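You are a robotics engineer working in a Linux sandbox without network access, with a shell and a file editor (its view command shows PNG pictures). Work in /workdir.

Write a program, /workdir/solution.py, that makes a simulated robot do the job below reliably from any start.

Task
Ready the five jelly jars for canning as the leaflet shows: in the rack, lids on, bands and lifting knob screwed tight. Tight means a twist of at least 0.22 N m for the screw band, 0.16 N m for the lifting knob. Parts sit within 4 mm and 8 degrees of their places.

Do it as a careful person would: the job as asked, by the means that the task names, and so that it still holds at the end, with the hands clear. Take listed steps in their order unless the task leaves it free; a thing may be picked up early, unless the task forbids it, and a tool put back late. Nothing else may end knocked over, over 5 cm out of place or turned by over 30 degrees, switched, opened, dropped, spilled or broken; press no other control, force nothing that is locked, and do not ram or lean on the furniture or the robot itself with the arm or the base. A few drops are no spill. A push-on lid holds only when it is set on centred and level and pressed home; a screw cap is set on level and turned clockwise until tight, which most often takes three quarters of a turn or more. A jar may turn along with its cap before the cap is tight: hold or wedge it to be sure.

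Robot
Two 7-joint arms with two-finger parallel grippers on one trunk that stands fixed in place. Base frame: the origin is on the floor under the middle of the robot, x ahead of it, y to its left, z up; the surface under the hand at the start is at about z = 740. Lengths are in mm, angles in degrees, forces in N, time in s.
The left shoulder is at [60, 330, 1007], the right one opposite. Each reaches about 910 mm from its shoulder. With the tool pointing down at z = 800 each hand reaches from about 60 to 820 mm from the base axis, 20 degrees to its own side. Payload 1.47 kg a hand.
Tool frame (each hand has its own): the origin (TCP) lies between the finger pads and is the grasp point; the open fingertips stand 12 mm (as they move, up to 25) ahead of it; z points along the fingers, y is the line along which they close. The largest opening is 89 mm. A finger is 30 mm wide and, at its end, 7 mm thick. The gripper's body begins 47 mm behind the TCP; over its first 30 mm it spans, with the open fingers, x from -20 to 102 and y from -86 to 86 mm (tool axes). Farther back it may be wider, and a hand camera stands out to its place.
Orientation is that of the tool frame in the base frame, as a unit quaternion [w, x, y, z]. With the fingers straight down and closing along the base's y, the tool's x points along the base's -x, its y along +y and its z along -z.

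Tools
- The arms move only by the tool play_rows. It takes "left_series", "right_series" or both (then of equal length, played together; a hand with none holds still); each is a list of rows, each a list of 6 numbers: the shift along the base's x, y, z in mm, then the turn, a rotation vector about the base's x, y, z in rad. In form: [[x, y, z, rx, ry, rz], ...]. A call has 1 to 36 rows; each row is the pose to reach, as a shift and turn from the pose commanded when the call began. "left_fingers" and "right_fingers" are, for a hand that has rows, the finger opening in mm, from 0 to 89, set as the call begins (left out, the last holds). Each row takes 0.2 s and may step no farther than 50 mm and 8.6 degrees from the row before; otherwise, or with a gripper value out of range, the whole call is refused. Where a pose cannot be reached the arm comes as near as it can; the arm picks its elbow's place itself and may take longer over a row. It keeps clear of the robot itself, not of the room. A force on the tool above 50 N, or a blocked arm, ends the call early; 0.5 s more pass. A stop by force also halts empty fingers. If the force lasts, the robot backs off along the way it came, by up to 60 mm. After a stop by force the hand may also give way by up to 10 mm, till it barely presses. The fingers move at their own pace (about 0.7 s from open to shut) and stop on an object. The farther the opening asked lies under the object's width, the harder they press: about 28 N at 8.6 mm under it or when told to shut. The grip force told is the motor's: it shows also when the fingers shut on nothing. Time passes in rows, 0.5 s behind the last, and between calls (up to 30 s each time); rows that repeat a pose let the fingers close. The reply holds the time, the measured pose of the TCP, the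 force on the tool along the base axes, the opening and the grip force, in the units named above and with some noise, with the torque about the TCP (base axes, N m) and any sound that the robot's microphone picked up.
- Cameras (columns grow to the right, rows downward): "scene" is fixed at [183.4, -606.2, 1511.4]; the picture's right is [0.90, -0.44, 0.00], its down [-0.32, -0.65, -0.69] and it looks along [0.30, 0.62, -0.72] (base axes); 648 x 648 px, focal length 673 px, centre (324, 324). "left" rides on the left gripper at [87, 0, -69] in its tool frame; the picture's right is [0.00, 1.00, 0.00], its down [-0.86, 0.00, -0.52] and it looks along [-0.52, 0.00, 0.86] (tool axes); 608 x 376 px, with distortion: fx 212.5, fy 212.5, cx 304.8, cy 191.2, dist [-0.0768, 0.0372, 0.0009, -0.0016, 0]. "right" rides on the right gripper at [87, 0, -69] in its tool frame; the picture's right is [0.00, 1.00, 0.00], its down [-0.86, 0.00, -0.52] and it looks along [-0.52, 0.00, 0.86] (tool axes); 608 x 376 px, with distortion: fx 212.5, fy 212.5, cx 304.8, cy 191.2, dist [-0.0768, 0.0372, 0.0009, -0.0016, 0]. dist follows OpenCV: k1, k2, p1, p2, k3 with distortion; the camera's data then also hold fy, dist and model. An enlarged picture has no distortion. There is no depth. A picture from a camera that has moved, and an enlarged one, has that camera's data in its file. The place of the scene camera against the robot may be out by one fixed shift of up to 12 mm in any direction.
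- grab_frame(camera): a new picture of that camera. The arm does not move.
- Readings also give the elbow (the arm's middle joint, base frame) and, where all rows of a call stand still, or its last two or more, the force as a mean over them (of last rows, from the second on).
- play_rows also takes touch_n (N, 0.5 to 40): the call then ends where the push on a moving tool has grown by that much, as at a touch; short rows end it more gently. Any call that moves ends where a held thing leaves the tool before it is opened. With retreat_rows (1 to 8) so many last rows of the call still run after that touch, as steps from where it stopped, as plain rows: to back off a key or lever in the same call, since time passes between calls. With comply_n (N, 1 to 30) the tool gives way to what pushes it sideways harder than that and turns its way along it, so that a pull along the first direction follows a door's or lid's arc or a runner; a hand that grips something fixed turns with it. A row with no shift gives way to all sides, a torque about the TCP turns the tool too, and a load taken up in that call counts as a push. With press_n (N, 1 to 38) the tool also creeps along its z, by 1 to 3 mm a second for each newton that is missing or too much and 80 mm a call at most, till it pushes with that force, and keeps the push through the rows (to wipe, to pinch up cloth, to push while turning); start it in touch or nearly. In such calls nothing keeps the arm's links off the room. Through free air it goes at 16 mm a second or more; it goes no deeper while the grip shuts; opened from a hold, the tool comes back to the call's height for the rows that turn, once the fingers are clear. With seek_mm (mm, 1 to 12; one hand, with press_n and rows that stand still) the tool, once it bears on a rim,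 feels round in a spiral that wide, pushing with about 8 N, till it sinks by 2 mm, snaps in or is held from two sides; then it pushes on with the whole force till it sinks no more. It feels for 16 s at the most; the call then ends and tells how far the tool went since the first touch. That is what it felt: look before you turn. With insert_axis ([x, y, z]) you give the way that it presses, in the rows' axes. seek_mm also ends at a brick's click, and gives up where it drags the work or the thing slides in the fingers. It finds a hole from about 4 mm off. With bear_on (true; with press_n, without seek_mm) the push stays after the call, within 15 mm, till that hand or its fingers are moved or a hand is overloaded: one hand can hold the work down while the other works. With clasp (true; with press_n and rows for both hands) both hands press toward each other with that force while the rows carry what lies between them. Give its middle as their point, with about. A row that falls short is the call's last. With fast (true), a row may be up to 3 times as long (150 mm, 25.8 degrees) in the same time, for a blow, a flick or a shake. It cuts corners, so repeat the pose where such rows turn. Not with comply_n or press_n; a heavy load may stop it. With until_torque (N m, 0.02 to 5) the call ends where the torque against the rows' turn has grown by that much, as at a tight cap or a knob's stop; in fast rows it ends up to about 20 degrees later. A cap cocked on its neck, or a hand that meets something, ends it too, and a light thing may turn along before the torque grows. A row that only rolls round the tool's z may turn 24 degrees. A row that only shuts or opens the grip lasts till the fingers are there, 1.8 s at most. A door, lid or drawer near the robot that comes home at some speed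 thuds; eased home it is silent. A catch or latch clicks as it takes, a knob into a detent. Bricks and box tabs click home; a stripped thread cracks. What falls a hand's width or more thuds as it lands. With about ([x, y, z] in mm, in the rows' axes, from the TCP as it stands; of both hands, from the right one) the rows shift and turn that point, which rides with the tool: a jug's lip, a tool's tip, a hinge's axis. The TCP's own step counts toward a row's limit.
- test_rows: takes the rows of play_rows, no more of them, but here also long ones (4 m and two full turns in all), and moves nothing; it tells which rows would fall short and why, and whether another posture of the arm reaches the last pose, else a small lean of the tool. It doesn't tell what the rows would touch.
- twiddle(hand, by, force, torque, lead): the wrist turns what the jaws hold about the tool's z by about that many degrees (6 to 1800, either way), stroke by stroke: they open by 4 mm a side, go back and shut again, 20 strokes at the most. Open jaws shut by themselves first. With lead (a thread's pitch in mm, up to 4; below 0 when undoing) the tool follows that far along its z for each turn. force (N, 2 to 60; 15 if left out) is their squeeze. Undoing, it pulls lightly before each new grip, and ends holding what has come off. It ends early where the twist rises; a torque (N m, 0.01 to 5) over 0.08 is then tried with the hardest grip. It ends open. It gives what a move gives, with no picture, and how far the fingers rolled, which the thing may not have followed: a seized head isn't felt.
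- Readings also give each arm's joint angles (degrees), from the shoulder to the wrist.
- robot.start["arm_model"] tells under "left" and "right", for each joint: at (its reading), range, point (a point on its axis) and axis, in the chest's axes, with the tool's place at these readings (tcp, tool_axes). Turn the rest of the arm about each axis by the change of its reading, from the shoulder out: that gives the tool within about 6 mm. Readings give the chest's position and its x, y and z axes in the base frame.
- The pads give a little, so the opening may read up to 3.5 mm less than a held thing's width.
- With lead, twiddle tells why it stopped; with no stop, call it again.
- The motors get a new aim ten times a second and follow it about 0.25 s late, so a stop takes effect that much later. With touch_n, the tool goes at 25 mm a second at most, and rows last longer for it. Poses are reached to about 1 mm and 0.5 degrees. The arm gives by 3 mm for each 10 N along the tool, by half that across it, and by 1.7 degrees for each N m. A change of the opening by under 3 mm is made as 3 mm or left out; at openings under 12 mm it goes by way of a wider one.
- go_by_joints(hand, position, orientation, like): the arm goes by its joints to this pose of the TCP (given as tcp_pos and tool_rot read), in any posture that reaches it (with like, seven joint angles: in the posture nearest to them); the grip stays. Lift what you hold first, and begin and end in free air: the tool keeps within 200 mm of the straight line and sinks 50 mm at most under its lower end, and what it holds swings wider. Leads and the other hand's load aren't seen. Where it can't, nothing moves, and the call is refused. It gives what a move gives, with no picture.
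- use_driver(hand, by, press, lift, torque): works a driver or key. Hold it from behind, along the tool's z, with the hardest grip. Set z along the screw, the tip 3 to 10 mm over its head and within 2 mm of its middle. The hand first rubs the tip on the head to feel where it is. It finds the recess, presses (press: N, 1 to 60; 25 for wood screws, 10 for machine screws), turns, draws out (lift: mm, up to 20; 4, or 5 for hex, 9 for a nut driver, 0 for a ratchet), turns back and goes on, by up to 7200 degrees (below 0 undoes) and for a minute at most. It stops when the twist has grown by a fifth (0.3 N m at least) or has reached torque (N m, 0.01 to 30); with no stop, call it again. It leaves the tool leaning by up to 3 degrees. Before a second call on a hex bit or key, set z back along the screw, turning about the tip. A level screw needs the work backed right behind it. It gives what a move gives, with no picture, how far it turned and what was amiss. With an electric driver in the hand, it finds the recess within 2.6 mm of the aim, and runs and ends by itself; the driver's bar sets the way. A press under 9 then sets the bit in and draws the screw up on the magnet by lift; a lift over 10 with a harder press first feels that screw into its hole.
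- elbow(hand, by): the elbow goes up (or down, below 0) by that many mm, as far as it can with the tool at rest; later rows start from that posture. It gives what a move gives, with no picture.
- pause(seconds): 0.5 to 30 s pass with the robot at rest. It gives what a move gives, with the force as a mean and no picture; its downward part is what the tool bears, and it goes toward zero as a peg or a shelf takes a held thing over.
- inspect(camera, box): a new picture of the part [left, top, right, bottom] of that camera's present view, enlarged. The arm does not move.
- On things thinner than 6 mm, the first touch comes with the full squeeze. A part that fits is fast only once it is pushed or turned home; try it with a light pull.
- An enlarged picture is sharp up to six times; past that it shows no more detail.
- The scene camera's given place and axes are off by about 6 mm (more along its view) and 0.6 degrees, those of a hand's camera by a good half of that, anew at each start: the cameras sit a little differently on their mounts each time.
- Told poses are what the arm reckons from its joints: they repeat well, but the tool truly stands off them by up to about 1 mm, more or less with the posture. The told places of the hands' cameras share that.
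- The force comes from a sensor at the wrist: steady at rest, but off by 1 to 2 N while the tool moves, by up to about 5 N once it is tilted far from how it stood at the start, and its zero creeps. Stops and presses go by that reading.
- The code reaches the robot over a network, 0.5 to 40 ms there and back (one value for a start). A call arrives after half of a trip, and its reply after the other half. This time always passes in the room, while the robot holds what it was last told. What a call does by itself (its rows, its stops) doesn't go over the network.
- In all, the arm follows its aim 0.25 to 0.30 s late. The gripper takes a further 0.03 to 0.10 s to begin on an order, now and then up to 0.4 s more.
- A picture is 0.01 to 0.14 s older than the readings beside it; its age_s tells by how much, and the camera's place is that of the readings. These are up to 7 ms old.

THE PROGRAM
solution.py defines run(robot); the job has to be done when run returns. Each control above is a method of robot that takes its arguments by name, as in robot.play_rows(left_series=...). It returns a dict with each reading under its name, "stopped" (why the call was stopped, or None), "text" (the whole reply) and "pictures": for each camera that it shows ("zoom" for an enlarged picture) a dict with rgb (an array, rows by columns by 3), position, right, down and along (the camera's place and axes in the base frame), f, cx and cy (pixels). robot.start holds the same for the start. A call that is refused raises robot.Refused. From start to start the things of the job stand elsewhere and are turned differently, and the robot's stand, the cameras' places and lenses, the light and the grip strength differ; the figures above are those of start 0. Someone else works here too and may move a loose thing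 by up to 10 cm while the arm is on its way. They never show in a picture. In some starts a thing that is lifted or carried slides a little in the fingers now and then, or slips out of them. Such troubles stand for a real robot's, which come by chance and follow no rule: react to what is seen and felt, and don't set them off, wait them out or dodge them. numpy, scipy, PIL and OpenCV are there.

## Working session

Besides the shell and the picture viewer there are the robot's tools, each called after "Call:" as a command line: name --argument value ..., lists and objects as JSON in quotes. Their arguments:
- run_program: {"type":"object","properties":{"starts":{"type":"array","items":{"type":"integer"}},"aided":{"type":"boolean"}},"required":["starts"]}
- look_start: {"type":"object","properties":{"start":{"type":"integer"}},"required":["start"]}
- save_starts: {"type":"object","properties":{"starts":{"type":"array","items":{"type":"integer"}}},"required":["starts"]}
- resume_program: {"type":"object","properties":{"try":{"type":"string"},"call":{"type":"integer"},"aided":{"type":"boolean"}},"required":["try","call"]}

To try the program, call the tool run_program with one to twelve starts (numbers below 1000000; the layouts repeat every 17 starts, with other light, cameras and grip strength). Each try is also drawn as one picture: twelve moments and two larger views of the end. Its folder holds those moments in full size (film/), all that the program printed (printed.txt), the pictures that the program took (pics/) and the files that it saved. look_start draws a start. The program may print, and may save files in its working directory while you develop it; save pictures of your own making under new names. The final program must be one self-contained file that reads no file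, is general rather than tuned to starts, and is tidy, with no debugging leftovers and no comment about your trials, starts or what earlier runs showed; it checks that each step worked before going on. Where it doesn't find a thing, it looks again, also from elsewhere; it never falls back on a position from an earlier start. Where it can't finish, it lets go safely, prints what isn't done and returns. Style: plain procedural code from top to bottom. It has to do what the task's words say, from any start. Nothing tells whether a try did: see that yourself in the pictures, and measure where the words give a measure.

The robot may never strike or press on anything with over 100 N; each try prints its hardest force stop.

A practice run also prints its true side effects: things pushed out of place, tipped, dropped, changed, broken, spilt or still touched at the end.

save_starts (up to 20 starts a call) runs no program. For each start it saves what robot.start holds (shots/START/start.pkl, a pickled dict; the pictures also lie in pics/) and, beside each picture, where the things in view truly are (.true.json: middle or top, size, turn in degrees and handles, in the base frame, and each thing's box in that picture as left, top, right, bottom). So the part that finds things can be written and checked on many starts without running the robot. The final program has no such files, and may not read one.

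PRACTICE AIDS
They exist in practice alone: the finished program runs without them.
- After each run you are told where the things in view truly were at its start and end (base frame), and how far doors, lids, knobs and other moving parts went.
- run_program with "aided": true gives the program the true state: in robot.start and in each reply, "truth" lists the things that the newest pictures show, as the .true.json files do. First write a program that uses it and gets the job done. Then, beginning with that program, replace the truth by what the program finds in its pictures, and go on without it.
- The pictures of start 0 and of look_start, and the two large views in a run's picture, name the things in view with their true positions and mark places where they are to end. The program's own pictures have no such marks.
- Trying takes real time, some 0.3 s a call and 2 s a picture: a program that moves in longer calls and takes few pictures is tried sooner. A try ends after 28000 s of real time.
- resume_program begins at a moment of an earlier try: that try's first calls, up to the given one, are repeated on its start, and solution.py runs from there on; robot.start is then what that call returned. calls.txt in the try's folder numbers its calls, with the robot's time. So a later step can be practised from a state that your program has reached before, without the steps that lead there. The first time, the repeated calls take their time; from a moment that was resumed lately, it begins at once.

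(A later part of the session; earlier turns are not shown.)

```bash
cd /workdir && cat dev/z_dev.py && cat dev/mk.sh dev/res.sh && wc -l src/*.py
```

```text
# ================= development logging
import pickle, time, traceback
np.set_printoptions(precision=1, suppress=True, linewidth=200)
VIEWS = []
def say(*a): print(f"[{now.get('clock', 0):.0f}|{NCALL[0]}]", *a)
NCALL = [0]
def _wrap(name, before=None, after=None):
    inner = globals()[name]
    def outer(*a, **k):
        if before: before(*a, **k)
        r = inner(*a, **k)
        if after: after(r, *a, **k)
        return r
    globals()[name] = outer
def _truth(kind, top):
    ts = [t for t in now.get('truth', []) if t['name'].endswith(kind)]
    return min(ts, key=lambda t: np.linalg.norm(np.array(t['centre']) - top)) if ts else None
def _call(r, control, **k):
    NCALL[0] += 1
    odd = [l for l in r['text'].split('\n') if any(w in l for w in ('reach', 'sound', 'heard', 'left the', 'slip', 'short', 'itself', 'clear', 'gave', 'give'))]
    if odd or (r['stopped'] and 'touch_n' not in k and 'until_torque' not in k): say('  !!', r['stopped'], ' | '.join(odd)[:260])
def _look(v, robot, hand, point=None, half=0):
    VIEWS.append({**v, 'rgb': cv2.imencode('.jpg', v['rgb'].astype(np.uint8), [1, 97])[1], 'n': NCALL[0], 'P': point, 'mount': cameras[hand]['mount'], 'truth': now.get('truth'), 'held': dict(held)})
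SH = [0]; DEPTH = [0]; SN = []
_wrap('search_rims', after=lambda r, *a: SN.append(len(r)))
def _trace(r, *a): SH.append(r[0])
def _knob(r, views, middle): say('   knob', len(views), round(max(SH[-9:])), r and (r[0], r[1] * 100)); SH.clear()
def _measure(r, kind, view, top, within, axes=None, rises=(0,), least=0):
    DEPTH[0] -= 1; n = SN.pop(); q = max(SH[-n:]); del SH[-n:]
    if DEPTH[0] and r is None: return
    s = f"   {kind} {view['hand'][0]} {'free' if axes else 'level'} q{q:.2f} "
    if r is None: say(s + f"NOT FOUND near {top}"); return
    kind = kind.split()[-1]; t = _truth(kind, r[0]); s += f"{r[0]} d{r[0]-top} tilt {angle_between(r[1], UP):.1f}"
    if t: s += f" err {r[0] - r[1] * SIZE[kind][1] / 2 - t['centre']} t{t['tilt']}"
    say(s)
def _rack(r, robot, hand):
    t = _truth('rack', rack_point(0))
    say('   rack', hand[0], None if r is None else len(r[1][1]), world['rack'], (world['rack'][:2] - t['centre'][:2], t['yaw']) if t else '')
def _feel(r, robot, hand, goal, **k): say('   feel', r, pose(hand)[0] - goal, now[hand + '_ft_force'])
_wrap('call', after=_call); _wrap('look', after=_look); _wrap('trace_rims', after=_trace); _wrap('measure', before=lambda *a: DEPTH.__setitem__(0, DEPTH[0] + 1), after=_measure)
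_wrap('trace_knob', after=_trace); _wrap('measure_knob', after=_knob)
_wrap('twist', after=lambda r, robot, hand, d, step, **k: k and say('   twist', d, bool(r), pose(hand)[0], round(heading(hand, *pose(hand))), now[hand + '_ft_force'], 'T', torque(hand), torque(other(hand)), now[hand + '_finger_gap'], pose(other(hand))[0], now[other(hand) + '_ft_force']))
_wrap('play', after=lambda r, robot, routes, *a, **k: len(routes) == 2 and not a and say('   both', *[(pose(h)[0] - routes[h][-1][0], now[h + '_ft_force']) for h in routes]))
_wrap('holding', after=lambda r, hand: r or not held or say('   NOT holding', now[hand + '_finger_gap']))
_wrap('measure_toppled', after=lambda r, v, m: say('   toppled', r, (lambda t: t and (t['centre'], t['yaw'], t['tilt']))(_truth('jar', m))))
_wrap('plan_setting_right', after=lambda r, part, places: say('right', part['shape'], part['top'], part['axis'] * 100, len(places), r and (r[:2], r[2][0], r[2][1], 'tool', r[2][2][:, 2] * 100)))
_wrap('centre_lid', before=lambda robot, part: say('centre lid', cup_under(part), part['top'] - rack_point(80, cup_under(part))))
_wrap('turn_over', after=lambda r, *a: say('   turned over'))
_wrap('set_down', after=lambda r, robot, hand, *a: say('   set down', np.array(now[hand + '_joint angles']).astype(int)))
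_wrap('set_fingers', after=lambda r, robot, hand, o, **k: k and say('   pinch', r, pose(hand)[0], now[hand + '_ft_force']))
_wrap('gripped', after=lambda r, hand, kind: r or say('   NOT gripped', kind, now[hand + '_finger_gap'], now[hand + '_grasp_force']))
_wrap('turn_rack', before=lambda robot, hand, holder, cup, end: say('turn', cup, round(cup_angle(cup)), end), after=lambda r, robot, hand, holder, *a: say('   turned', now[hand + '_ft_force'], now[holder + '_ft_force'], pose(holder)[0], np.array(now[holder + '_joint angles']).astype(int)))
_wrap('sight_rack', after=_rack); _wrap('feel', after=_feel)
_wrap('fit_mount', after=lambda r, s: say('mount', r[0][0], np.degrees(r[0][1]), r[1], round(r[2], 2)))
_wrap('take_stock', after=lambda r, kind, *a: say('stock', kind, [p['top'][:2].astype(int).tolist() for p in loose if p['kind'] == kind]))
_wrap('spot_leaflet', after=lambda r, v: say('leaflet', r[1][::10].astype(int)))
_wrap('pick', before=lambda robot, hand, part, lean: say('pick', part['kind'], hand, lean), after=lambda r, robot, hand, *a: say('   gap', now[hand + '_finger_gap'], now[hand + '_grasp_force'], np.array(now[hand + '_joint angles']).astype(int)))
_wrap('put', before=lambda robot, hand, cup, lean: say('put', cup))
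_wrap('see_held', before=lambda robot, hand: held.update(was=(held['top'], held['axis'])), after=lambda r, robot, hand: say('   held moved', held['top'] - held['was'][0], round(angle_between(held['axis'], held['was'][1]), 1)))
def snapshot(): return pickle.dumps((cameras, world, [{**p, 'views': [], 'exact': p['exact'] and p['kind'] != 'knob'} for p in loose], stands, filled, [], tight))
def restore(blob):
    c, w, l, s, f, v, t = pickle.loads(blob); cameras.update(c); world.update(w); loose[:] = l; stands[:] = s; filled[:] = f; tight.update(t)
    for p in loose:
        p.setdefault('shape', p['kind'])
def _snap(tag):
    open(f'state_{tag}_{NCALL[0]}.pkl', 'wb').write(snapshot()); say('== state', tag)
_wrap('take_in_scene', after=lambda r, robot: _snap('scene')); 
LAST = [None]
def _step(r, robot):
    key = (min(filled), len(tight))
    if key != LAST[0]: LAST[0] = key; _snap('%d%d' % key)
_wrap('next_step', after=_step)
_nc = note_cameras
def note_cameras(start):
    if 'RESUME' in globals(): restore(RESUME[1]); NCALL[0] = RESUME[0]
    else: _nc(start)
_run = run
def run(robot):
    try: (globals().get('dev_run') or _run)(robot)
    except Exception: say(traceback.format_exc()); print(traceback.format_exc()[-300:])
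    finally: pickle.dump(VIEWS, open('views.pkl', 'wb')); say('END', filled)
LOG = open('log.txt', 'w'); _print = print
def say(*a): _print(f"[{now.get('clock', 0):.0f}|{NCALL[0]}]", *a, file=LOG, flush=True)
def print(*a): say(*a); _print(f"[{now.get('clock', 0):.0f}|{NCALL[0]}]", *a)
#!/bin/sh
cd /workdir; cat src/*.py dev/z_dev.py "$@" > solution.py && python -m py_compile solution.py
#!/bin/sh
# dev/res.sh RUN STATE: builds solution.py for resuming at that state
cd /workdir; python - "$@" <<'P'
import sys,glob
f=glob.glob(f'runs/{sys.argv[1]}*/state_{sys.argv[2]}_*.pkl')[0]; n=int(f.split('_')[-1][:-4])
open('tmp/resume.py','w').write(f'RESUME = ({n}, {open(f,"rb").read()!r})\n'); print(f,n)
P
shift 2; dev/mk.sh tmp/resume.py "$@"
   88 src/a_head.py
   76 src/b_cam.py
   82 src/c_rack.py
   86 src/d_spot.py
  129 src/e_rims.py
   70 src/f_knob.py
  202 src/g_move.py
  169 src/h_plan.py
  157 src/i_find.py
  217 src/j_carry.py
  113 src/k_right.py
  232 src/l_screw.py
   84 src/y_run.py
 1705 total
```

```bash
cd /workdir && cat src/a_head.py src/b_cam.py src/c_rack.py src/d_spot.py
```

```text
"""Readies five jelly jars for canning: jars into the rack, lids on, bands and knob screwed tight.

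Lengths are in mm and angles in degrees, in the robot's base frame. A part's pose is the middle of
its top face and its upward axis.
"""
import contextlib
import functools
import itertools

import cv2
import numpy as np
from scipy import ndimage
from scipy.optimize import least_squares, linear_sum_assignment
from scipy.spatial.transform import Rotation

SIDE = {"left": 1, "right": -1}
UP = np.array([0.0, 0.0, 1.0])

TABLE_MIDDLE, TABLE_HALF = (620.0, 40.0), (340.0, 680.0)  # the part of the room that is searched

# The rack, with heights above the table.
PLATE, CUP_TOP, POST_TOP = 6.0, 28.0, 119.0
PLATE_RADIUS, CUP_CIRCLE = 108.0, 73.0
HOLE_RINGS = [(16.58, 10), (33.28, 15), (54.08, 25), (72.86, 30), (91.62, 40)]
HOLES = np.concatenate([-r * np.exp(2j * np.pi * np.arange(n) / n) for r, n in HOLE_RINGS])

# The parts: width and height, and how high their tops stand above the table when they are
# laid out on a board or peg, when they are set in their places, and when they are screwed home.
SIZE = {"jar": (55.0, 72.0), "lid": (50.0, 5.0), "band": (58.0, 15.0), "knob": (40.0, 35.5)}
LAID_OUT = {"jar": 79.0, "lid": 26.0, "band": 22.0, "knob": 42.5}
PLACED = {"jar": 78.0, "lid": 80.0, "band": 88.0, "knob": 149.5}
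SCREWED = {"band": 83.0, "knob": 140.5}
LAYERS = ["jar", "lid", "band"]

now = {}          # the newest readings
cameras = {}      # per hand: its camera, and how that sits on it
world = {"table": 740.0, "hand": "left", "rack turned": False, "knob on": False}
loose = []        # the parts that still lie about
held = {}         # the part in the fingers, with its pose in the tool frame
stands = []       # the tops of the pegs that lids were taken from
vain_looks = []   # the places where a close look found no part, each with the tool's turn
filled = [0] * 5  # per cup: how many of the layers it holds
tight = set()     # the cups whose bands are tight, and "knob" once that is


class Trouble(Exception):
    """A step did not work."""


# ---------------------------------------------------------------- geometry

def turned(axis, degrees):
    return Rotation.from_rotvec(np.radians(degrees) * np.asarray(axis, float)).as_matrix()


def unit(vector):
    return np.asarray(vector, float) / np.linalg.norm(vector)


def towards(degrees):
    return np.array([np.cos(np.radians(degrees)), np.sin(np.radians(degrees)), 0.0])


def bearing(vector):
    return float(np.degrees(np.arctan2(vector[1], vector[0])))


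def apart(a, b):
    """The level distance between two points."""
    return float(np.hypot(a[0] - b[0], a[1] - b[1]))


def at_height(point, z):
    return np.array([point[0], point[1], z], float)


def angle_between(a, b):
    return float(np.degrees(np.arccos(np.clip(np.dot(a, b), -1, 1))))


def nearest_angle(angle, to, period=360):
    return (angle - to + period / 2) % period - period / 2 + to


def tipping(a, b):
    """The shortest turn that takes direction a to direction b."""
    normal = np.cross(a, b)
    return turned(normal / (np.linalg.norm(normal) + 1e-12), angle_between(a, b))


# ---------------------------------------------------------------- cameras

def camera_pose(view, mount=None):
    shift, twist = cameras[view["hand"]]["mount"] if mount is None else mount
    return view["tcp"] + view["tool"] @ shift, view["axes"] @ Rotation.from_rotvec(twist).as_matrix()


def project(view, points, mount=None):
    origin, axes = camera_pose(view, mount)
    local = (points - origin) @ axes
    return view["middle"] + view["f"] * local[..., :2] / np.maximum(local[..., 2:], 1.0)


def sample(image, pixels):
    pixels = pixels.astype(np.float32)
    return cv2.remap(image, pixels[..., 0], pixels[..., 1], cv2.INTER_LINEAR, borderMode=cv2.BORDER_REPLICATE)


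def visible(view, points):
    """Which points lie in the picture and are not hidden by the hand that carries the camera."""
    pixels = project(view, points)
    height, width = view["rgb"].shape[:2]
    seen = ((pixels > 1) & (pixels < [width - 2, height - 2])).all(-1)
    eye = cameras[view["hand"]]["mount"][0]
    ray = (points - view["tcp"]) @ view["tool"] - eye
    tip = finger_reach(view["gap"]) + 2
    for face in (16.0, 0.0, -16.0):
        share = (face - eye[0]) / np.minimum(ray[..., 0], -1e-6)
        y, z = np.abs(eye[1] + share * ray[..., 1]), eye[2] + share * ray[..., 2]
        inner = view["gap"] / 2 - 1.5
        finger = (z < tip) & (y > inner) & (y < inner + 20 + 0.6 * (tip - z))
        seen &= ~((share < 1) & (finger | (z < -42)))
    return seen


def finger_reach(gap):
    """How far the fingertips stand ahead of the TCP at this opening."""
    return float(np.interp(gap, [0, 20, 40, 50, 58, 66, 75, 89], [24.1, 25, 24.1, 22.8, 21.3, 19.6, 17.1, 12.2]))


def level_grid(middle, half, step):
    xs, ys = (middle[k] + np.arange(-half[k], half[k] + step / 2, step) for k in (0, 1))
    return np.stack(np.broadcast_arrays(xs[:, None], ys[None, :], float(middle[2])), -1)


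def offsets(radius, step):
    """A square of complex offsets that holds a circle of this radius."""
    line = np.arange(-np.ceil(radius / step), np.ceil(radius / step) + 1) * step
    return line[:, None] + 1j * line[None, :]


def spread(image, kernel):
    return cv2.filter2D(image.astype(np.float32), -1, kernel.astype(np.float32), borderType=cv2.BORDER_CONSTANT)


def mean_over(image, inner, outer, step):
    distance = np.abs(offsets(outer, step))
    kernel = (distance >= inner) & (distance <= outer)
    return spread(image, kernel / kernel.sum())


def edge_field(flat, seen):
    """Edge directions as doubled angles, of length near 1 on clear edges, whichever side is brighter."""
    logs = cv2.GaussianBlur(np.log(flat + 25), (0, 0), 0.7)
    slope = (np.gradient(logs, axis=0) + 1j * np.gradient(logs, axis=1))
    return (slope ** 2).sum(-1) / ((np.abs(slope) ** 2).sum(-1) + 0.05 ** 2) * seen


def roundness(field, radius, step):
    """For each place, how well the edges form a circle of this radius about it (1 at best)."""
    offset = offsets(radius + 2 * step, step)
    weight = np.exp(-0.5 * ((np.abs(offset) - radius) / (0.6 * step)) ** 2)
    kernel = weight / weight.sum() * np.exp(2j * np.angle(offset))
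    return spread(field.real, kernel.real) + spread(field.imag, kernel.imag)


# ---------------------------------------------------------------- seeing the rack

def rack_point(height, cup=None):
    """The point at this height above the table on the rack's axis, or on that of one of its cups."""
    x, y, _, angle = world["rack"]
    middle = np.array([x, y, world["table"] + height])
    return middle if cup is None else middle + CUP_CIRCLE * towards(angle + 72 * cup)


def hole_points(rack):
    x, y, z, angle = rack
    places = x + 1j * y + HOLES * np.exp(1j * np.radians(angle))
    return np.stack([places.real, places.imag, np.full(len(places), z)], -1)


def spot_rack(views, middle, half):
    """The rough middle of the rack: a grey disc with a round edge. None if no view shows one."""
    step = 3.0
    grid = level_grid(at_height(middle, world["table"] + PLATE), half, step)
    maps = []
    for view in views:
        flat, seen = sample(view["rgb"], project(view, grid)), visible(view, grid)
        rim = ndimage.maximum_filter(roundness(edge_field(flat, seen), PLATE_RADIUS, step), 3)
        grey = (flat[..., 2] + 5 > 0.72 * (flat[..., 0] + 5)) & seen
        maps.append(np.maximum(rim, 0) * mean_over(grey, 0, 100, step))
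    score = ndimage.gaussian_filter(np.sum(maps, 0), 1)
    return grid[np.unravel_index(score.argmax(), score.shape)] if score.max() > 0.1 else None


def match_holes(view, middle):
    """Pairs the dark dots near this point with the plate's holes: pixels, hole numbers and rack pose."""
    step, z = 0.5, world["table"] + PLATE
    grid = level_grid(at_height(middle, z), (120, 120), step)
    grey = cv2.GaussianBlur(sample(view["rgb"], project(view, grid)).mean(-1), (0, 0), 1.0)
    dark = cv2.morphologyEx(grey, cv2.MORPH_BLACKHAT, cv2.getStructuringElement(cv2.MORPH_ELLIPSE, (19, 19)))
    dark = dark / (grey + dark + 5) * visible(view, grid)
    labels, _ = ndimage.label((dark > 0.1) & (dark > 0.5 * ndimage.maximum_filter(dark, 11)))
    dots = []
    for number, box in enumerate(ndimage.find_objects(labels), 1):
        blob = labels[box] == number
        if 8 <= min(blob.shape) and max(blob.shape) <= 14 and blob.mean() > 0.66 and np.ptp(blob.shape) <= 2:
            row, column = ndimage.center_of_mass(blob * dark[box])
            dots.append(grid[box[0].start, box[1].start] + step * np.array([row, column, 0]))
    if len(dots) < 15:
        return None
    dots = np.array(dots)
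    places = dots[:, 0] + 1j * dots[:, 1]
    centres = middle[0] + 1j * middle[1] + offsets(16, 1.0).ravel()
    radii = np.array([radius for radius, _ in HOLE_RINGS])
    distances = np.abs(places[None] - centres[:, None])[..., None]
    votes = {scale: np.exp(-0.5 * ((distances - scale * radii) ** 2).min(-1)).sum(1)
             for scale in np.arange(0.95, 1.051, 0.0125)}
    scale = max(votes, key=lambda s: votes[s].max())
    centre = centres[votes[scale].argmax()]
    spins = scale * np.exp(1j * np.radians(np.arange(-36, 36, 0.5)))
    misses = np.abs(places[None, :, None] - centre - spins[:, None, None] * HOLES).min(-1)
    spin = spins[np.exp(-0.25 * misses ** 2).sum(1).argmax()]
    for limit in (2.5, 2.0, 1.5):
        misses = np.abs(places[:, None] - centre - spin * HOLES)
        good = misses.min(1) < limit
        if good.sum() < max(15, 0.6 * len(dots)):
            return None
        numbers = misses.argmin(1)[good]
        spin, centre = np.polyfit(HOLES[numbers], places[good], 1)
    return project(view, dots[good]), numbers, np.array([centre.real, centre.imag, z, np.degrees(np.angle(spin))])


def fit_mount(sightings):
    """Fits a camera's mount and the rack's pose to the holes seen from several sides."""
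    shift, twist = cameras[sightings[0][0]["hand"]]["mount"]
    first = sightings[0][1][2]
    fifths = [round((first[3] - match[2][3]) / 72) for _, match in sightings]

    def misses(q):
        return np.concatenate([
            project(view, hole_points(q[6:] - [0, 0, 0, 72 * fifth])[numbers], (q[:3], q[3:6])) - pixels
            for (view, (pixels, numbers, _)), fifth in zip(sightings, fifths)]).ravel()

    fit = least_squares(misses, np.r_[shift, twist, first], loss="soft_l1", f_scale=0.5, x_scale="jac")
    return (fit.x[:3], fit.x[3:6]), fit.x[6:], float(np.sqrt(np.mean(fit.fun ** 2)))


# ---------------------------------------------------------------- spotting loose parts

def ramp(value, low, high):
    return np.clip((value - low) / (high - low), 0, 1)


def colours(flat):
    """How much each pixel looks like jelly, gold, bare metal, something without colour, or wood (0 to 1)."""
    red, green, blue = np.moveaxis(flat + 4, -1, 0)
    jelly = ramp(red / green, 1.15, 1.5) * ramp(blue / green, 0.85, 1.0)
    gold = ramp(blue / green, 0.62, 0.48) * ramp(green / red, 0.55, 0.65)
    metal = ramp(blue / red, 0.68, 0.8) * ramp(green / red, 0.8, 0.88) * ramp(green, 45, 75)
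    plain = ramp((blue + 15) / (red + 15), 0.62, 0.78) * ramp((green + 15) / (red + 15), 0.65, 0.8)
    wood = ramp(blue / red, 0.8, 0.7) * ramp(red, 40, 70) * (1 - jelly) * (1 - gold)
    return {"jelly": jelly, "gold": gold, "metal": metal, "plain": plain, "wood": wood}


def likeness(kind, flat, seen, step):
    """For each place in a levelled picture, how much it looks like the top of such a part."""
    colour, field = colours(flat), edge_field(flat, seen)

    def circle(radius):
        return ndimage.maximum_filter(np.maximum(roundness(field, radius, step), 0), 3)

    if kind == "jar":
        return mean_over(colour["jelly"], 0, 18, step) * (0.2 + circle(21) + circle(25)) / 1.4
    if kind == "lid":
        return mean_over(colour["metal"], 0, 21, step) * mean_over(1 - colour["metal"], 29, 35, step) * circle(25)
    if kind == "band":
        glare = ramp(flat[..., 1], 200, 240)
        ring = mean_over(np.maximum(colour["gold"], glare), 21, 28, step)
        hole = 1 - mean_over(np.maximum(colour["jelly"], glare), 0, 15, step)
        return ring * hole * (circle(29) + circle(20)) / 1.6
    red = mean_over(flat[..., 0], 0, 5, step)
    around = np.sort([np.roll(red, np.round(30 / step * towards(a)[:2]).astype(int), (0, 1))
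                      for a in range(0, 360, 45)], 0)
    darker = ramp(mean_over(flat[..., 0], 0, 16, step) / (around[2] + 1), 0.9, 0.6)
    return mean_over(colour["plain"], 0, 16, step) * darker * ramp(mean_over(colour["wood"], 24, 34, step), 0.4, 0.7)


def spot(kind, views, middle, half, height):
    """Rough places at this height where the views agree on such a part, best first, as (score, top) pairs."""
    step = 2.0
    grid = level_grid(at_height(middle, world["table"] + height), half, step)
    total, weights = 0.0, 0.15
    for view in views:
        seen = visible(view, grid)
        ray = grid - camera_pose(view)[0]
        weight = ramp(mean_over(seen, 0, 30, step), 0.7, 1.0) * ray[..., 2] ** 2 / (ray ** 2).sum(-1)
        score = likeness(kind, sample(view["rgb"], project(view, grid)), seen, step)
        total, weights = total + weight * ndimage.maximum_filter(score, 3), weights + weight
    score = ndimage.gaussian_filter(total / weights, 1.5)
    peaks = (score == ndimage.maximum_filter(score, 35)) & (score > 0.05)
    return sorted(zip(score[peaks], grid[peaks]), key=lambda peak: -peak[0])


def spot_leaflet(views):
    """The foot line of the leaflet behind the rack, as x over y; far away where there is no leaflet."""
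    grid = level_grid(rack_point(0) + [330, 0, 0], (210, 330), 6.0)
    pallor, count = 0.0, 1e-3
    for view in views:
        flat, seen = sample(view["rgb"], project(view, grid)), visible(view, grid)
        pallor, count = pallor + seen * (flat[..., 2] + 4) / (flat[..., 0] + 4), count + seen
    pallor = ndimage.median_filter(pallor / count, 5)
    sheet = ndimage.binary_opening(pallor > 1.2 * np.median(pallor[:6]), np.ones((8, 16)))
    foot = np.where(sheet.any(0), grid[sheet.argmax(0), 0, 0], 5000.0)
    return grid[0, :, 1], ndimage.minimum_filter1d(foot, 9)


def spot_bare_places(views):
    """Places around the rack that show only wood, and no edge of the table, of a board or of any thing."""
    step = 4.0
    grid = level_grid(rack_point(3), (160, 560), step)
    slopes = []
    for view in views:
        flat = sample(view["rgb"], project(view, grid))
        logs = cv2.GaussianBlur(np.log(flat + 25), (0, 0), 0.8)
        slope = np.hypot(*np.gradient(logs, axis=(0, 1))).max(-1) + (colours(flat)["plain"] > 0.9)
        hidden = ~ndimage.binary_erosion(visible(view, grid), iterations=3)
        slopes.append(np.ma.array(ndimage.maximum_filter(slope, 3), mask=hidden))
    rough = np.ma.median(np.ma.stack(slopes), 0).filled(1.0)
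    rough = ndimage.maximum_filter(rough, footprint=np.abs(offsets(32, step)) <= 32, mode="constant", cval=1.0)
    rough, places = rough[::5, ::5].ravel(), grid[::5, ::5].reshape(-1, 3)
    return places[rough < max(0.065, np.percentile(rough, 4))]
```

```bash
cd /workdir && sed -i "s/before=lambda \*a: DEPTH/before=lambda *a, **k: DEPTH/" dev/z_dev.py && grep -c "lambda \*a, \*\*k: DEPTH" dev/z_dev.py && cat src/e_rims.py src/f_knob.py src/g_move.py
```

```text
1


# ---------------------------------------------------------------- measuring round parts

# The circles that a part shows, as (radius, depth below its top, weight). A jar's third one is the jelly.
RIMS = {"jar": ((24.55, 0, 0.3), (21.35, 0, 0.2), (21.25, 8.8, 0.5)),
        "lid": ((24.1, 0, 1.0),),
        "band": ((29.0, 0, 0.5), (20.3, 0, 0.5)),
        "upturned lid": ((24.6, 3, 0.5), (20.7, 3, 0.5)),
        "upturned band": ((28.7, 0, 0.35), (26.2, 1.5, 0.25), (20.3, 14, 0.4))}

# The share of its circles that must be found to be sure of a part whose tilt and height are not known.
SURE = {"jar": 0.72, "lid": 0.78, "band": 0.72, "upturned lid": 0.7, "upturned band": 0.64}


def in_plane(middle, axis, places):
    """Points of the plane square to this axis, given as complex offsets from its middle."""
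    u, v, _ = tipping(UP, axis).T
    return middle + places.real[..., None] * u + places.imag[..., None] * v


def axes_around(axis, *tilts):
    """This axis, and others all round it at these angles."""
    frame = tipping(UP, axis)
    return [axis] + [frame @ turned(towards(a), tilt) @ UP
                     for tilt in tilts for a in np.linspace(0, 360, int(tilt), endpoint=False)]


def search_rims(kind, view, top, axes, within, rises):
    """The few poses near this one at which the edges in the picture best form the part's circles."""
    pixels_per_mm = view["f"] / np.linalg.norm(top - camera_pose(view)[0])
    soft = cv2.GaussianBlur(view["rgb"], (0, 0), 0.3 * pixels_per_mm)
    square = offsets(within + RIMS[kind][0][0] + 3, 1.0)
    seen = visible(view, in_plane(top, axes[0], square))
    poses = []
    for axis, rise in itertools.product(axes, rises):
        grid = in_plane(top + rise * axes[0], axis, square)
        fields = {depth: edge_field(sample(soft, project(view, grid - depth * axis)), seen)
                  for depth in {depth for _, depth, _ in RIMS[kind]}}
        score = sum(weight * roundness(fields[depth], radius, 1.0) for radius, depth, weight in RIMS[kind])
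        score = score * (np.abs(square) <= within) - 0.003 * angle_between(axis, axes[0])
        poses.append((score.max(), grid[np.unravel_index(score.argmax(), score.shape)], axis))
    return [pose[1:] for pose in sorted(poses, key=lambda pose: -pose[0])[:5]]


def edge_rays(view, middle, axis, radius, width, innermost):
    """Rays through the edge near each point of a circle, and how clear those edges are (0 to 1)."""
    spokes = np.exp(1j * np.radians(np.arange(0, 360, 2.0)))
    across = np.arange(-width - 0.8, width + 0.81, 0.1)
    points = in_plane(middle, axis, spokes[:, None] * (radius + across))
    profile = np.sqrt(sample(view["rgb"], project(view, points)) + 10)
    slope = np.linalg.norm(ndimage.gaussian_filter(profile, (1, 2, 0), (0, 1, 0), mode="nearest"), axis=-1)
    crests = slope * (slope == ndimage.maximum_filter1d(slope, 5, axis=1)) * (np.abs(across) <= width)
    if innermost:
        best = (crests > np.maximum(0.04, 0.3 * crests.max(1, keepdims=True))).argmax(1)
    else:
        best = (crests * np.exp(-(across / width) ** 2)).argmax(1)
    pick = (np.arange(len(spokes)), best)
    return points[pick] - camera_pose(view)[0], ramp(crests[pick], 0.02, 0.08) * visible(view, points[pick])


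def trace_rims(kind, view, top, axis, level):
    """Refines a pose on the edges, if level then only sideways. First gives the share of the circles found."""
    frame, origin = tipping(UP, axis), camera_pose(view)[0]
    q = first = np.r_[top, 0.0, 0.0]
    stiffness = [0.02, 0.02, 5, 200, 200] if level else [0.02, 0.02, 0.02, 0.5, 0.5]

    def circle(q, depth=0.0):
        axis = frame @ unit([q[3], q[4], 1.0])
        return q[:3] - depth * axis, axis

    def misses(q):
        rows = []
        for (radius, depth, _), (rays, clear) in zip(RIMS[kind], edges):
            middle, axis = circle(q, depth)
            hits = origin + rays * ((middle - origin) @ axis / (rays @ axis))[:, None]
            rows.append((np.linalg.norm(hits - middle, axis=1) - radius) * clear)
        return np.array(rows)

    def loss(q):
        return np.r_[0.25 * width * np.tanh(misses(q).ravel() / (0.25 * width)), stiffness * (q - first)]

    for width in (2.0, 1.5, 1.0, 1.0):
        edges = [edge_rays(view, *circle(q, depth), radius, width, kind == "lid") for radius, depth, _ in RIMS[kind]]
        q = least_squares(loss, q, x_scale=[1, 1, 1, 0.04, 0.04], max_nfev=15).x
    clear = np.array([clear for _, clear in edges])
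    found = np.mean(clear * (np.abs(misses(q)) < (0.6 if kind == "lid" else 0.4) * clear), 1)
    return float(found @ [weight for _, _, weight in RIMS[kind]]), *circle(q)


def measure(kind, view, top, within, axes=None, rises=(0,), least=0.42):
    """The exact pose of a jar, lid or band near this point, or None if the view shows no such part.

    Without axes to try, it is taken to stand level with its top at this height.
    """
    guesses = search_rims(kind, view, top, axes or [UP], within, rises)
    share, top, axis = max((trace_rims(kind, view, *guess, not axes) for guess in guesses), key=lambda fit: fit[0])
    return (top, axis) if share > least and not (kind == "lid" and open_jar(view, top)) else None


def open_jar(view, top):
    """Whether what looks like a lid here is the mouth of a jar."""
    face = sample(view["rgb"], project(view, in_plane(top - 4 * UP, UP, offsets(10, 1.0))))
    mouth = at_height(top, world["table"] + PLACED["jar"])
    if colours(face)["jelly"].mean() > 0.25:
        return True
    return abs(top[2] - mouth[2]) < 12 and bool(measure("jar", view, mouth, 8, least=0.5))


def measure_toppled(view, middle):
    """The pose of a jar that lies on its side near this point, seen from above; None if there is none."""
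    middle, square = at_height(middle, world["table"] + 31), offsets(48, 1.0)
    grid = in_plane(middle, UP, offsets(80, 1.0))
    flat = cv2.GaussianBlur(sample(view["rgb"], project(view, grid)), (0, 0), 0.7)
    red, green, blue = np.moveaxis(flat + 4, -1, 0)
    body = ramp(blue / green, 0.8, 0.95) * ramp(green / np.median(green), 0.85, 0.65)
    neck = ramp(green / red, 0.8, 0.95) * (1 - body)
    fits = []
    for way in range(0, 360, 3):
        place = square / np.exp(1j * np.radians(way))
        along, across = place.real, np.abs(place.imag)
        jelly = (np.abs(along + 2) < 30) & (across < 24.5)
        around = (np.abs(along + 2) < 38) & (across < 32) & ~jelly
        mouth = (np.abs(along - 34) < 4) & (across < 20)
        score = spread(body, jelly / jelly.sum() - around / around.sum()) + 0.3 * spread(neck, mouth / mouth.sum())
        fits.append((score.max(), way, grid[np.unravel_index(score.argmax(), score.shape)]))
    score, way, middle = max(fits, key=lambda fit: fit[0])
    reversed_score = max(fit[0] for fit in fits if abs(nearest_angle(fit[1] - way, 0)) > 90)
    return (middle + 36 * towards(way), towards(way)) if score > max(0.6, reversed_score + 0.17) else None


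# ---------------------------------------------------------------- measuring the knob

def ring(radius, depth, angles):
    return np.array([radius * towards(angle) - depth * UP for angle in angles])


# The corners of the knob's domed, eight-lobed head and of its stem, from the middle of its top.
LOBES = [45 * lobe + side for lobe in range(8) for side in (-2.5, 2.5)]
KNOB_PIECES = (np.concatenate([ring(*edge, LOBES) for edge in ((0, 0), (17, 4.3), (19.7, 6.3), (19.7, 17.3))]),
               np.concatenate([ring(11.6, depth, range(0, 360, 15)) for depth in (17.3, 35.5)]))
COMPASS = np.array([towards(angle)[:2] for angle in range(0, 360, 5)])


def dark_edges(view, middle):
    """Edge pixels near this point, their directions from dark to bright, and the pixels per mm there."""
    origin, axes = camera_pose(view)
    distance = (middle - origin) @ axes[:, 2]
    scale = view["f"] / distance
    logs = cv2.GaussianBlur(np.log(view["rgb"][..., 0] + 25), (0, 0), 0.3 * scale)
    down, right = (np.clip(1000 * scale * slope, -3e4, 3e4).astype(np.int16) for slope in np.gradient(logs))
    rows, columns = (index[::3] for index in np.nonzero(cv2.Canny(right, down, 60, 120, L2gradient=True)))
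    pixels = np.stack([columns, rows], 1).astype(float)
    points = origin + distance * np.c_[(pixels - view["middle"]) / view["f"], np.ones(len(rows))] @ axes.T
    keep = (np.linalg.norm(points - middle, axis=1) < 42) & visible(view, points[:, None])[:, 0]
    slopes = np.stack([right[rows, columns], down[rows, columns]], 1).astype(float)[keep]
    return pixels[keep], slopes / np.linalg.norm(slopes, axis=1, keepdims=True), scale


def outside_knob(view, top, frame, pixels):
    """How far these pixels lie outside the knob's outline, and the outward direction there."""
    beyond = np.array([pixels @ COMPASS.T - (project(view, top + piece @ frame.T) @ COMPASS.T).max(0)
                       for piece in KNOB_PIECES])
    nearer = beyond[beyond.max(2).argmin(0), np.arange(len(pixels))]
    return nearer.max(1), COMPASS[nearer.argmax(1)]


def trace_knob(views, edges, middle, frame, widths):
    """Refines the knob's pose on the edges. First gives the length of outline found in the poorest view."""
    q = first = np.r_[middle, 0.0, 0.0, 0.0]

    def place(q):
        spun = frame @ Rotation.from_rotvec(q[3:] / 20).as_matrix()
        return q[:3] + 16 * spun[:, 2], spun

    def near_outline(q, limit):
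        for view, (pixels, slopes, scale) in zip(views, edges):
            distances, directions = outside_knob(view, *place(q), pixels)
            yield view, pixels[(np.abs(distances) < limit * scale) & ((directions * slopes).sum(1) > 0.85)], scale

    def misses(q):
        rows = [outside_knob(view, *place(q), pixels)[0] / scale for view, pixels, scale in matched]
        return np.r_[np.concatenate(rows), 0.05 * (q - first)]

    for width in widths:
        matched = list(near_outline(q, width))
        q = least_squares(misses, q, loss="cauchy", f_scale=width / 4, max_nfev=6, diff_step=1e-5).x
    found = min(3 * len(pixels) / scale for _, pixels, scale in near_outline(q, 0.7))
    return found, *place(q)


def measure_knob(views, middle):
    """The pose of a standing, leaning or lying knob near this point, or None if not all views show it."""
    frames = [turned(towards(a), tilt) for tilt, step in ((0, 360), (25, 60), (67, 30)) for a in range(0, 360, step)]
    edges = [dark_edges(view, middle) for view in views]
    rough = sorted((trace_knob(views, edges, middle, frame, (9, 4)) for frame in frames), key=lambda fit: -fit[0])
    found, top, frame = max((trace_knob(views, edges, top - 16 * frame[:, 2], frame @ turned(UP, spin), (3, 1.5, 1))
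                             for _, top, frame in rough[:3] for spin in (0, 15, 30)), key=lambda fit: fit[0])
    return (top, frame[:, 2]) if found > 55 else None


# ---------------------------------------------------------------- moving the arms

def call(control, **arguments):
    reply = control(**arguments)
    now.update(reply)
    return reply


def pose(hand):
    w, x, y, z = now[hand + "_tool_rot"]
    return np.array(now[hand + "_tcp_pos"], float), Rotation.from_quat([x, y, z, w]).as_matrix()


def other(hand):
    return "left" if hand == "right" else "right"


def attitude(yaw, lean=0.0):
    """Fingers down, with the camera on the side of this bearing and the fingertips leaned toward it."""
    return turned(UP, yaw + 180) @ turned([0, 1, 0], lean) @ np.diag([-1.0, 1.0, -1.0])


def shoulder(hand):
    return np.array([60.0, 330.0 * SIDE[hand], 1007.0])


def outward(hand, point):
    return bearing(point - shoulder(hand))


def heading(hand, position, rotation):
    """The yaw of a tool pose, counted the way that the wrist gets there."""
    return nearest_angle(bearing(rotation[:, 1]) + 90, outward(hand, position))


def spare_reach(hand, position, rotation):
    """How much farther the arm could stretch in this pose."""
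    wrist = position - 247 * rotation[:, 2] - shoulder(hand)
    along = wrist @ rotation[:, 2]
    return 632 - float(np.hypot(along, np.linalg.norm(wrist - along * rotation[:, 2]) - 76))


def safe_height(kind=None):
    """How high above the table the fingers, or a part of this kind in them, clear the post."""
    return POST_TOP + {"jar": 80.0, "knob": 55.0}.get(kind, 45.0)


def route(hand, stops, step=45.0):
    """Poses a row apart from where the hand is through these poses: slow with a load, slower down among things."""
    position, rotation = pose(hand)
    poses = []
    for goal, goal_rotation in stops:
        sinking = goal[2] < min(position[2], world["table"] + safe_height(held.get("kind"))) - 2
        pace = min(step, 12.0 if sinking else 25.0 if held else step)
        yaw = heading(hand, position, rotation)
        swing = heading(hand, goal, goal_rotation) - yaw
        tilt = Rotation.from_matrix(rotation.T @ turned(UP, -swing) @ goal_rotation)
        turn = abs(swing) + np.degrees(tilt.magnitude())
        count = int(max(np.linalg.norm(goal - position) / pace, turn / 8)) + 1
        for share in np.r_[np.arange(1, count + 1) / count, 1.0]:
            poses.append((position + share * (goal - position),
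                          turned(UP, share * swing) @ rotation @ (tilt ** share).as_matrix()))
        position, rotation = goal, goal_rotation
    return poses


def play(robot, routes, fingers=None, **options):
    """Plays each hand's poses; tells whether something stopped them."""
    count = max(len(poses) for poses in routes.values())
    bases = {hand: pose(hand) for hand in routes}
    for rows in np.array_split(np.arange(count), (count + 21) // 22):
        arguments = {}
        for hand, poses in routes.items():
            chunk = [poses[min(row, len(poses) - 1)] for row in rows]
            position, rotation = bases[hand]
            arguments[hand + "_series"] = [
                np.r_[p - position, Rotation.from_matrix(r @ rotation.T).as_rotvec()].tolist() for p, r in chunk]
            if fingers is not None:
                arguments[hand + "_fingers"] = float(fingers)
            bases[hand] = chunk[-1]
        if call(robot.play_rows, **arguments, **options)["stopped"]:
            return True
    return False


def move(robot, hand, *stops, fingers=None, step=45.0):
    """Goes through these poses in free air, and makes up for a miss at the last one."""
    goal, goal_rotation = stops[-1]
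    for way, leeway in ((stops, 1.5), (stops[-1:], 5.0)):
        if play(robot, {hand: route(hand, way, step)}, fingers):
            raise Trouble(f"the {hand} hand was stopped on its way")
        position, rotation = pose(hand)
        if np.linalg.norm(position - goal) < leeway and np.trace(rotation.T @ goal_rotation) > 3 - leeway / 1000:
            return
    raise Trouble(f"the {hand} hand fell short")


def feel(robot, hand, goal, step=2.0, force=4.0):
    """Goes straight and slowly to this point; tells whether it touched something before."""
    return play(robot, {hand: route(hand, [(goal, pose(hand)[1])], step)}, touch_n=force)


def set_fingers(robot, hand, opening, **options):
    rows = [[0.0] * 6] * 2
    call(robot.play_rows, **{hand + "_series": rows, hand + "_fingers": float(opening)}, **options)
    return now[hand + "_finger_gap"]


def travel(robot, hand, position, rotation, fingers=None):
    """Goes to a pose by way of the safe height."""
    height = world["table"] + safe_height(held.get("kind"))
    start, start_rotation = pose(hand)
    stops = [(at_height(start, height), start_rotation)] if start[2] < height else []
    stops += [(at_height(position, height), rotation)] if position[2] < height else []
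    move(robot, hand, *stops, (position, rotation), fingers=fingers)


def rise(robot, hand, height):
    position, rotation = pose(hand)
    if position[2] < world["table"] + height:
        play(robot, {hand: route(hand, [(at_height(position, world["table"] + height), rotation)])})


def go_by_joints(robot, hand, position, rotation, like):
    x, y, z, w = Rotation.from_matrix(rotation).as_quat()
    try:
        call(robot.go_by_joints, hand=hand, position=position.tolist(), orientation=[w, x, y, z], like=like)
    except robot.Refused as refusal:
        raise Trouble(f"the {hand} arm can't take up its posture") from refusal


def park(robot, hand):
    """Takes the arm to its own side, above all things, with the elbow up."""
    position, rotation = np.array([380.0, 480.0 * SIDE[hand], world["table"] + 250]), attitude(0, 10)
    if np.linalg.norm(pose(hand)[0] - position) > 10:
        rise(robot, hand, 200)
        go_by_joints(robot, hand, position, rotation, [-20, -25, 0, 145, 0, 45, -20])


def sideways(hand):
    return angle_between(pose(hand)[1][:, 2], -UP) > 60


def park_both(robot):
    for hand in sorted(SIDE, key=sideways):
        park(robot, hand)


def take_turn(robot, hand):
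    """Makes room for this hand, and sets its elbow right if that has wandered."""
    world["hand"] = hand
    if abs(now[hand + "_joint angles"][2]) > 45 or any(map(sideways, SIDE)):
        park_both(robot)
    park(robot, other(hand))


def near_hand():
    """The hand on the rack's side."""
    return "left" if world["rack"][1] >= 0 else "right"


# ---------------------------------------------------------------- taking pictures

def picture_axes(picture):
    return np.stack([picture["right"], picture["down"], picture["along"]], 1).astype(float)


def note_cameras(start):
    for hand in SIDE:
        picture, (position, rotation) = start["pictures"][hand], pose(hand)
        cameras[hand] = {"mount": ((picture["position"] - position) @ rotation, np.zeros(3)),
                         "axes": rotation.T @ picture_axes(picture), "f": picture["f"],
                         "size": np.array(picture["rgb"].shape[1::-1], float)}


def look(robot, hand, point=None, half=0.0):
    """A picture by this hand's camera: all of its view, or enlarged to this far around a point."""
    camera = cameras[hand]
    middle = extent = camera["size"] / 2
    if point is not None:
        position, rotation = pose(hand)
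        local = ((point - position) @ rotation - camera["mount"][0]) @ camera["axes"]
        extent = extent * np.clip(camera["f"] * half / local[2] / extent[1], 0.2, 1.0)
        middle = np.clip(middle + camera["f"] * local[:2] / local[2], extent, camera["size"] - extent)
    box = np.r_[middle - extent, middle + extent].astype(int).tolist()
    picture = call(robot.inspect, camera=hand, box=box)["pictures"]["zoom"]
    axes = picture_axes(picture)
    return {"hand": hand, "rgb": picture["rgb"].astype(np.float32), "f": picture["f"], "axes": axes,
            "middle": np.array([picture["cx"], picture["cy"]]), "tool": axes @ camera["axes"].T,
            "tcp": pose(hand)[0], "gap": now[hand + "_finger_gap"]}


def viewpoint(hand, point, rotation, height, slant=31.0):
    """A pose at this height, within reach, whose camera sees the point this far off the tool's axis."""
    ray = rotation @ turned([0, 1, 0], -slant) @ UP
    eye = rotation @ cameras[hand]["mount"][0]
    position = point - eye + ray * (world["table"] + height + eye[2] - point[2]) / ray[2]
    while spare_reach(hand, position, rotation) < 3:
        position = position - 5 * towards(outward(hand, position))
    return position, rotation
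```

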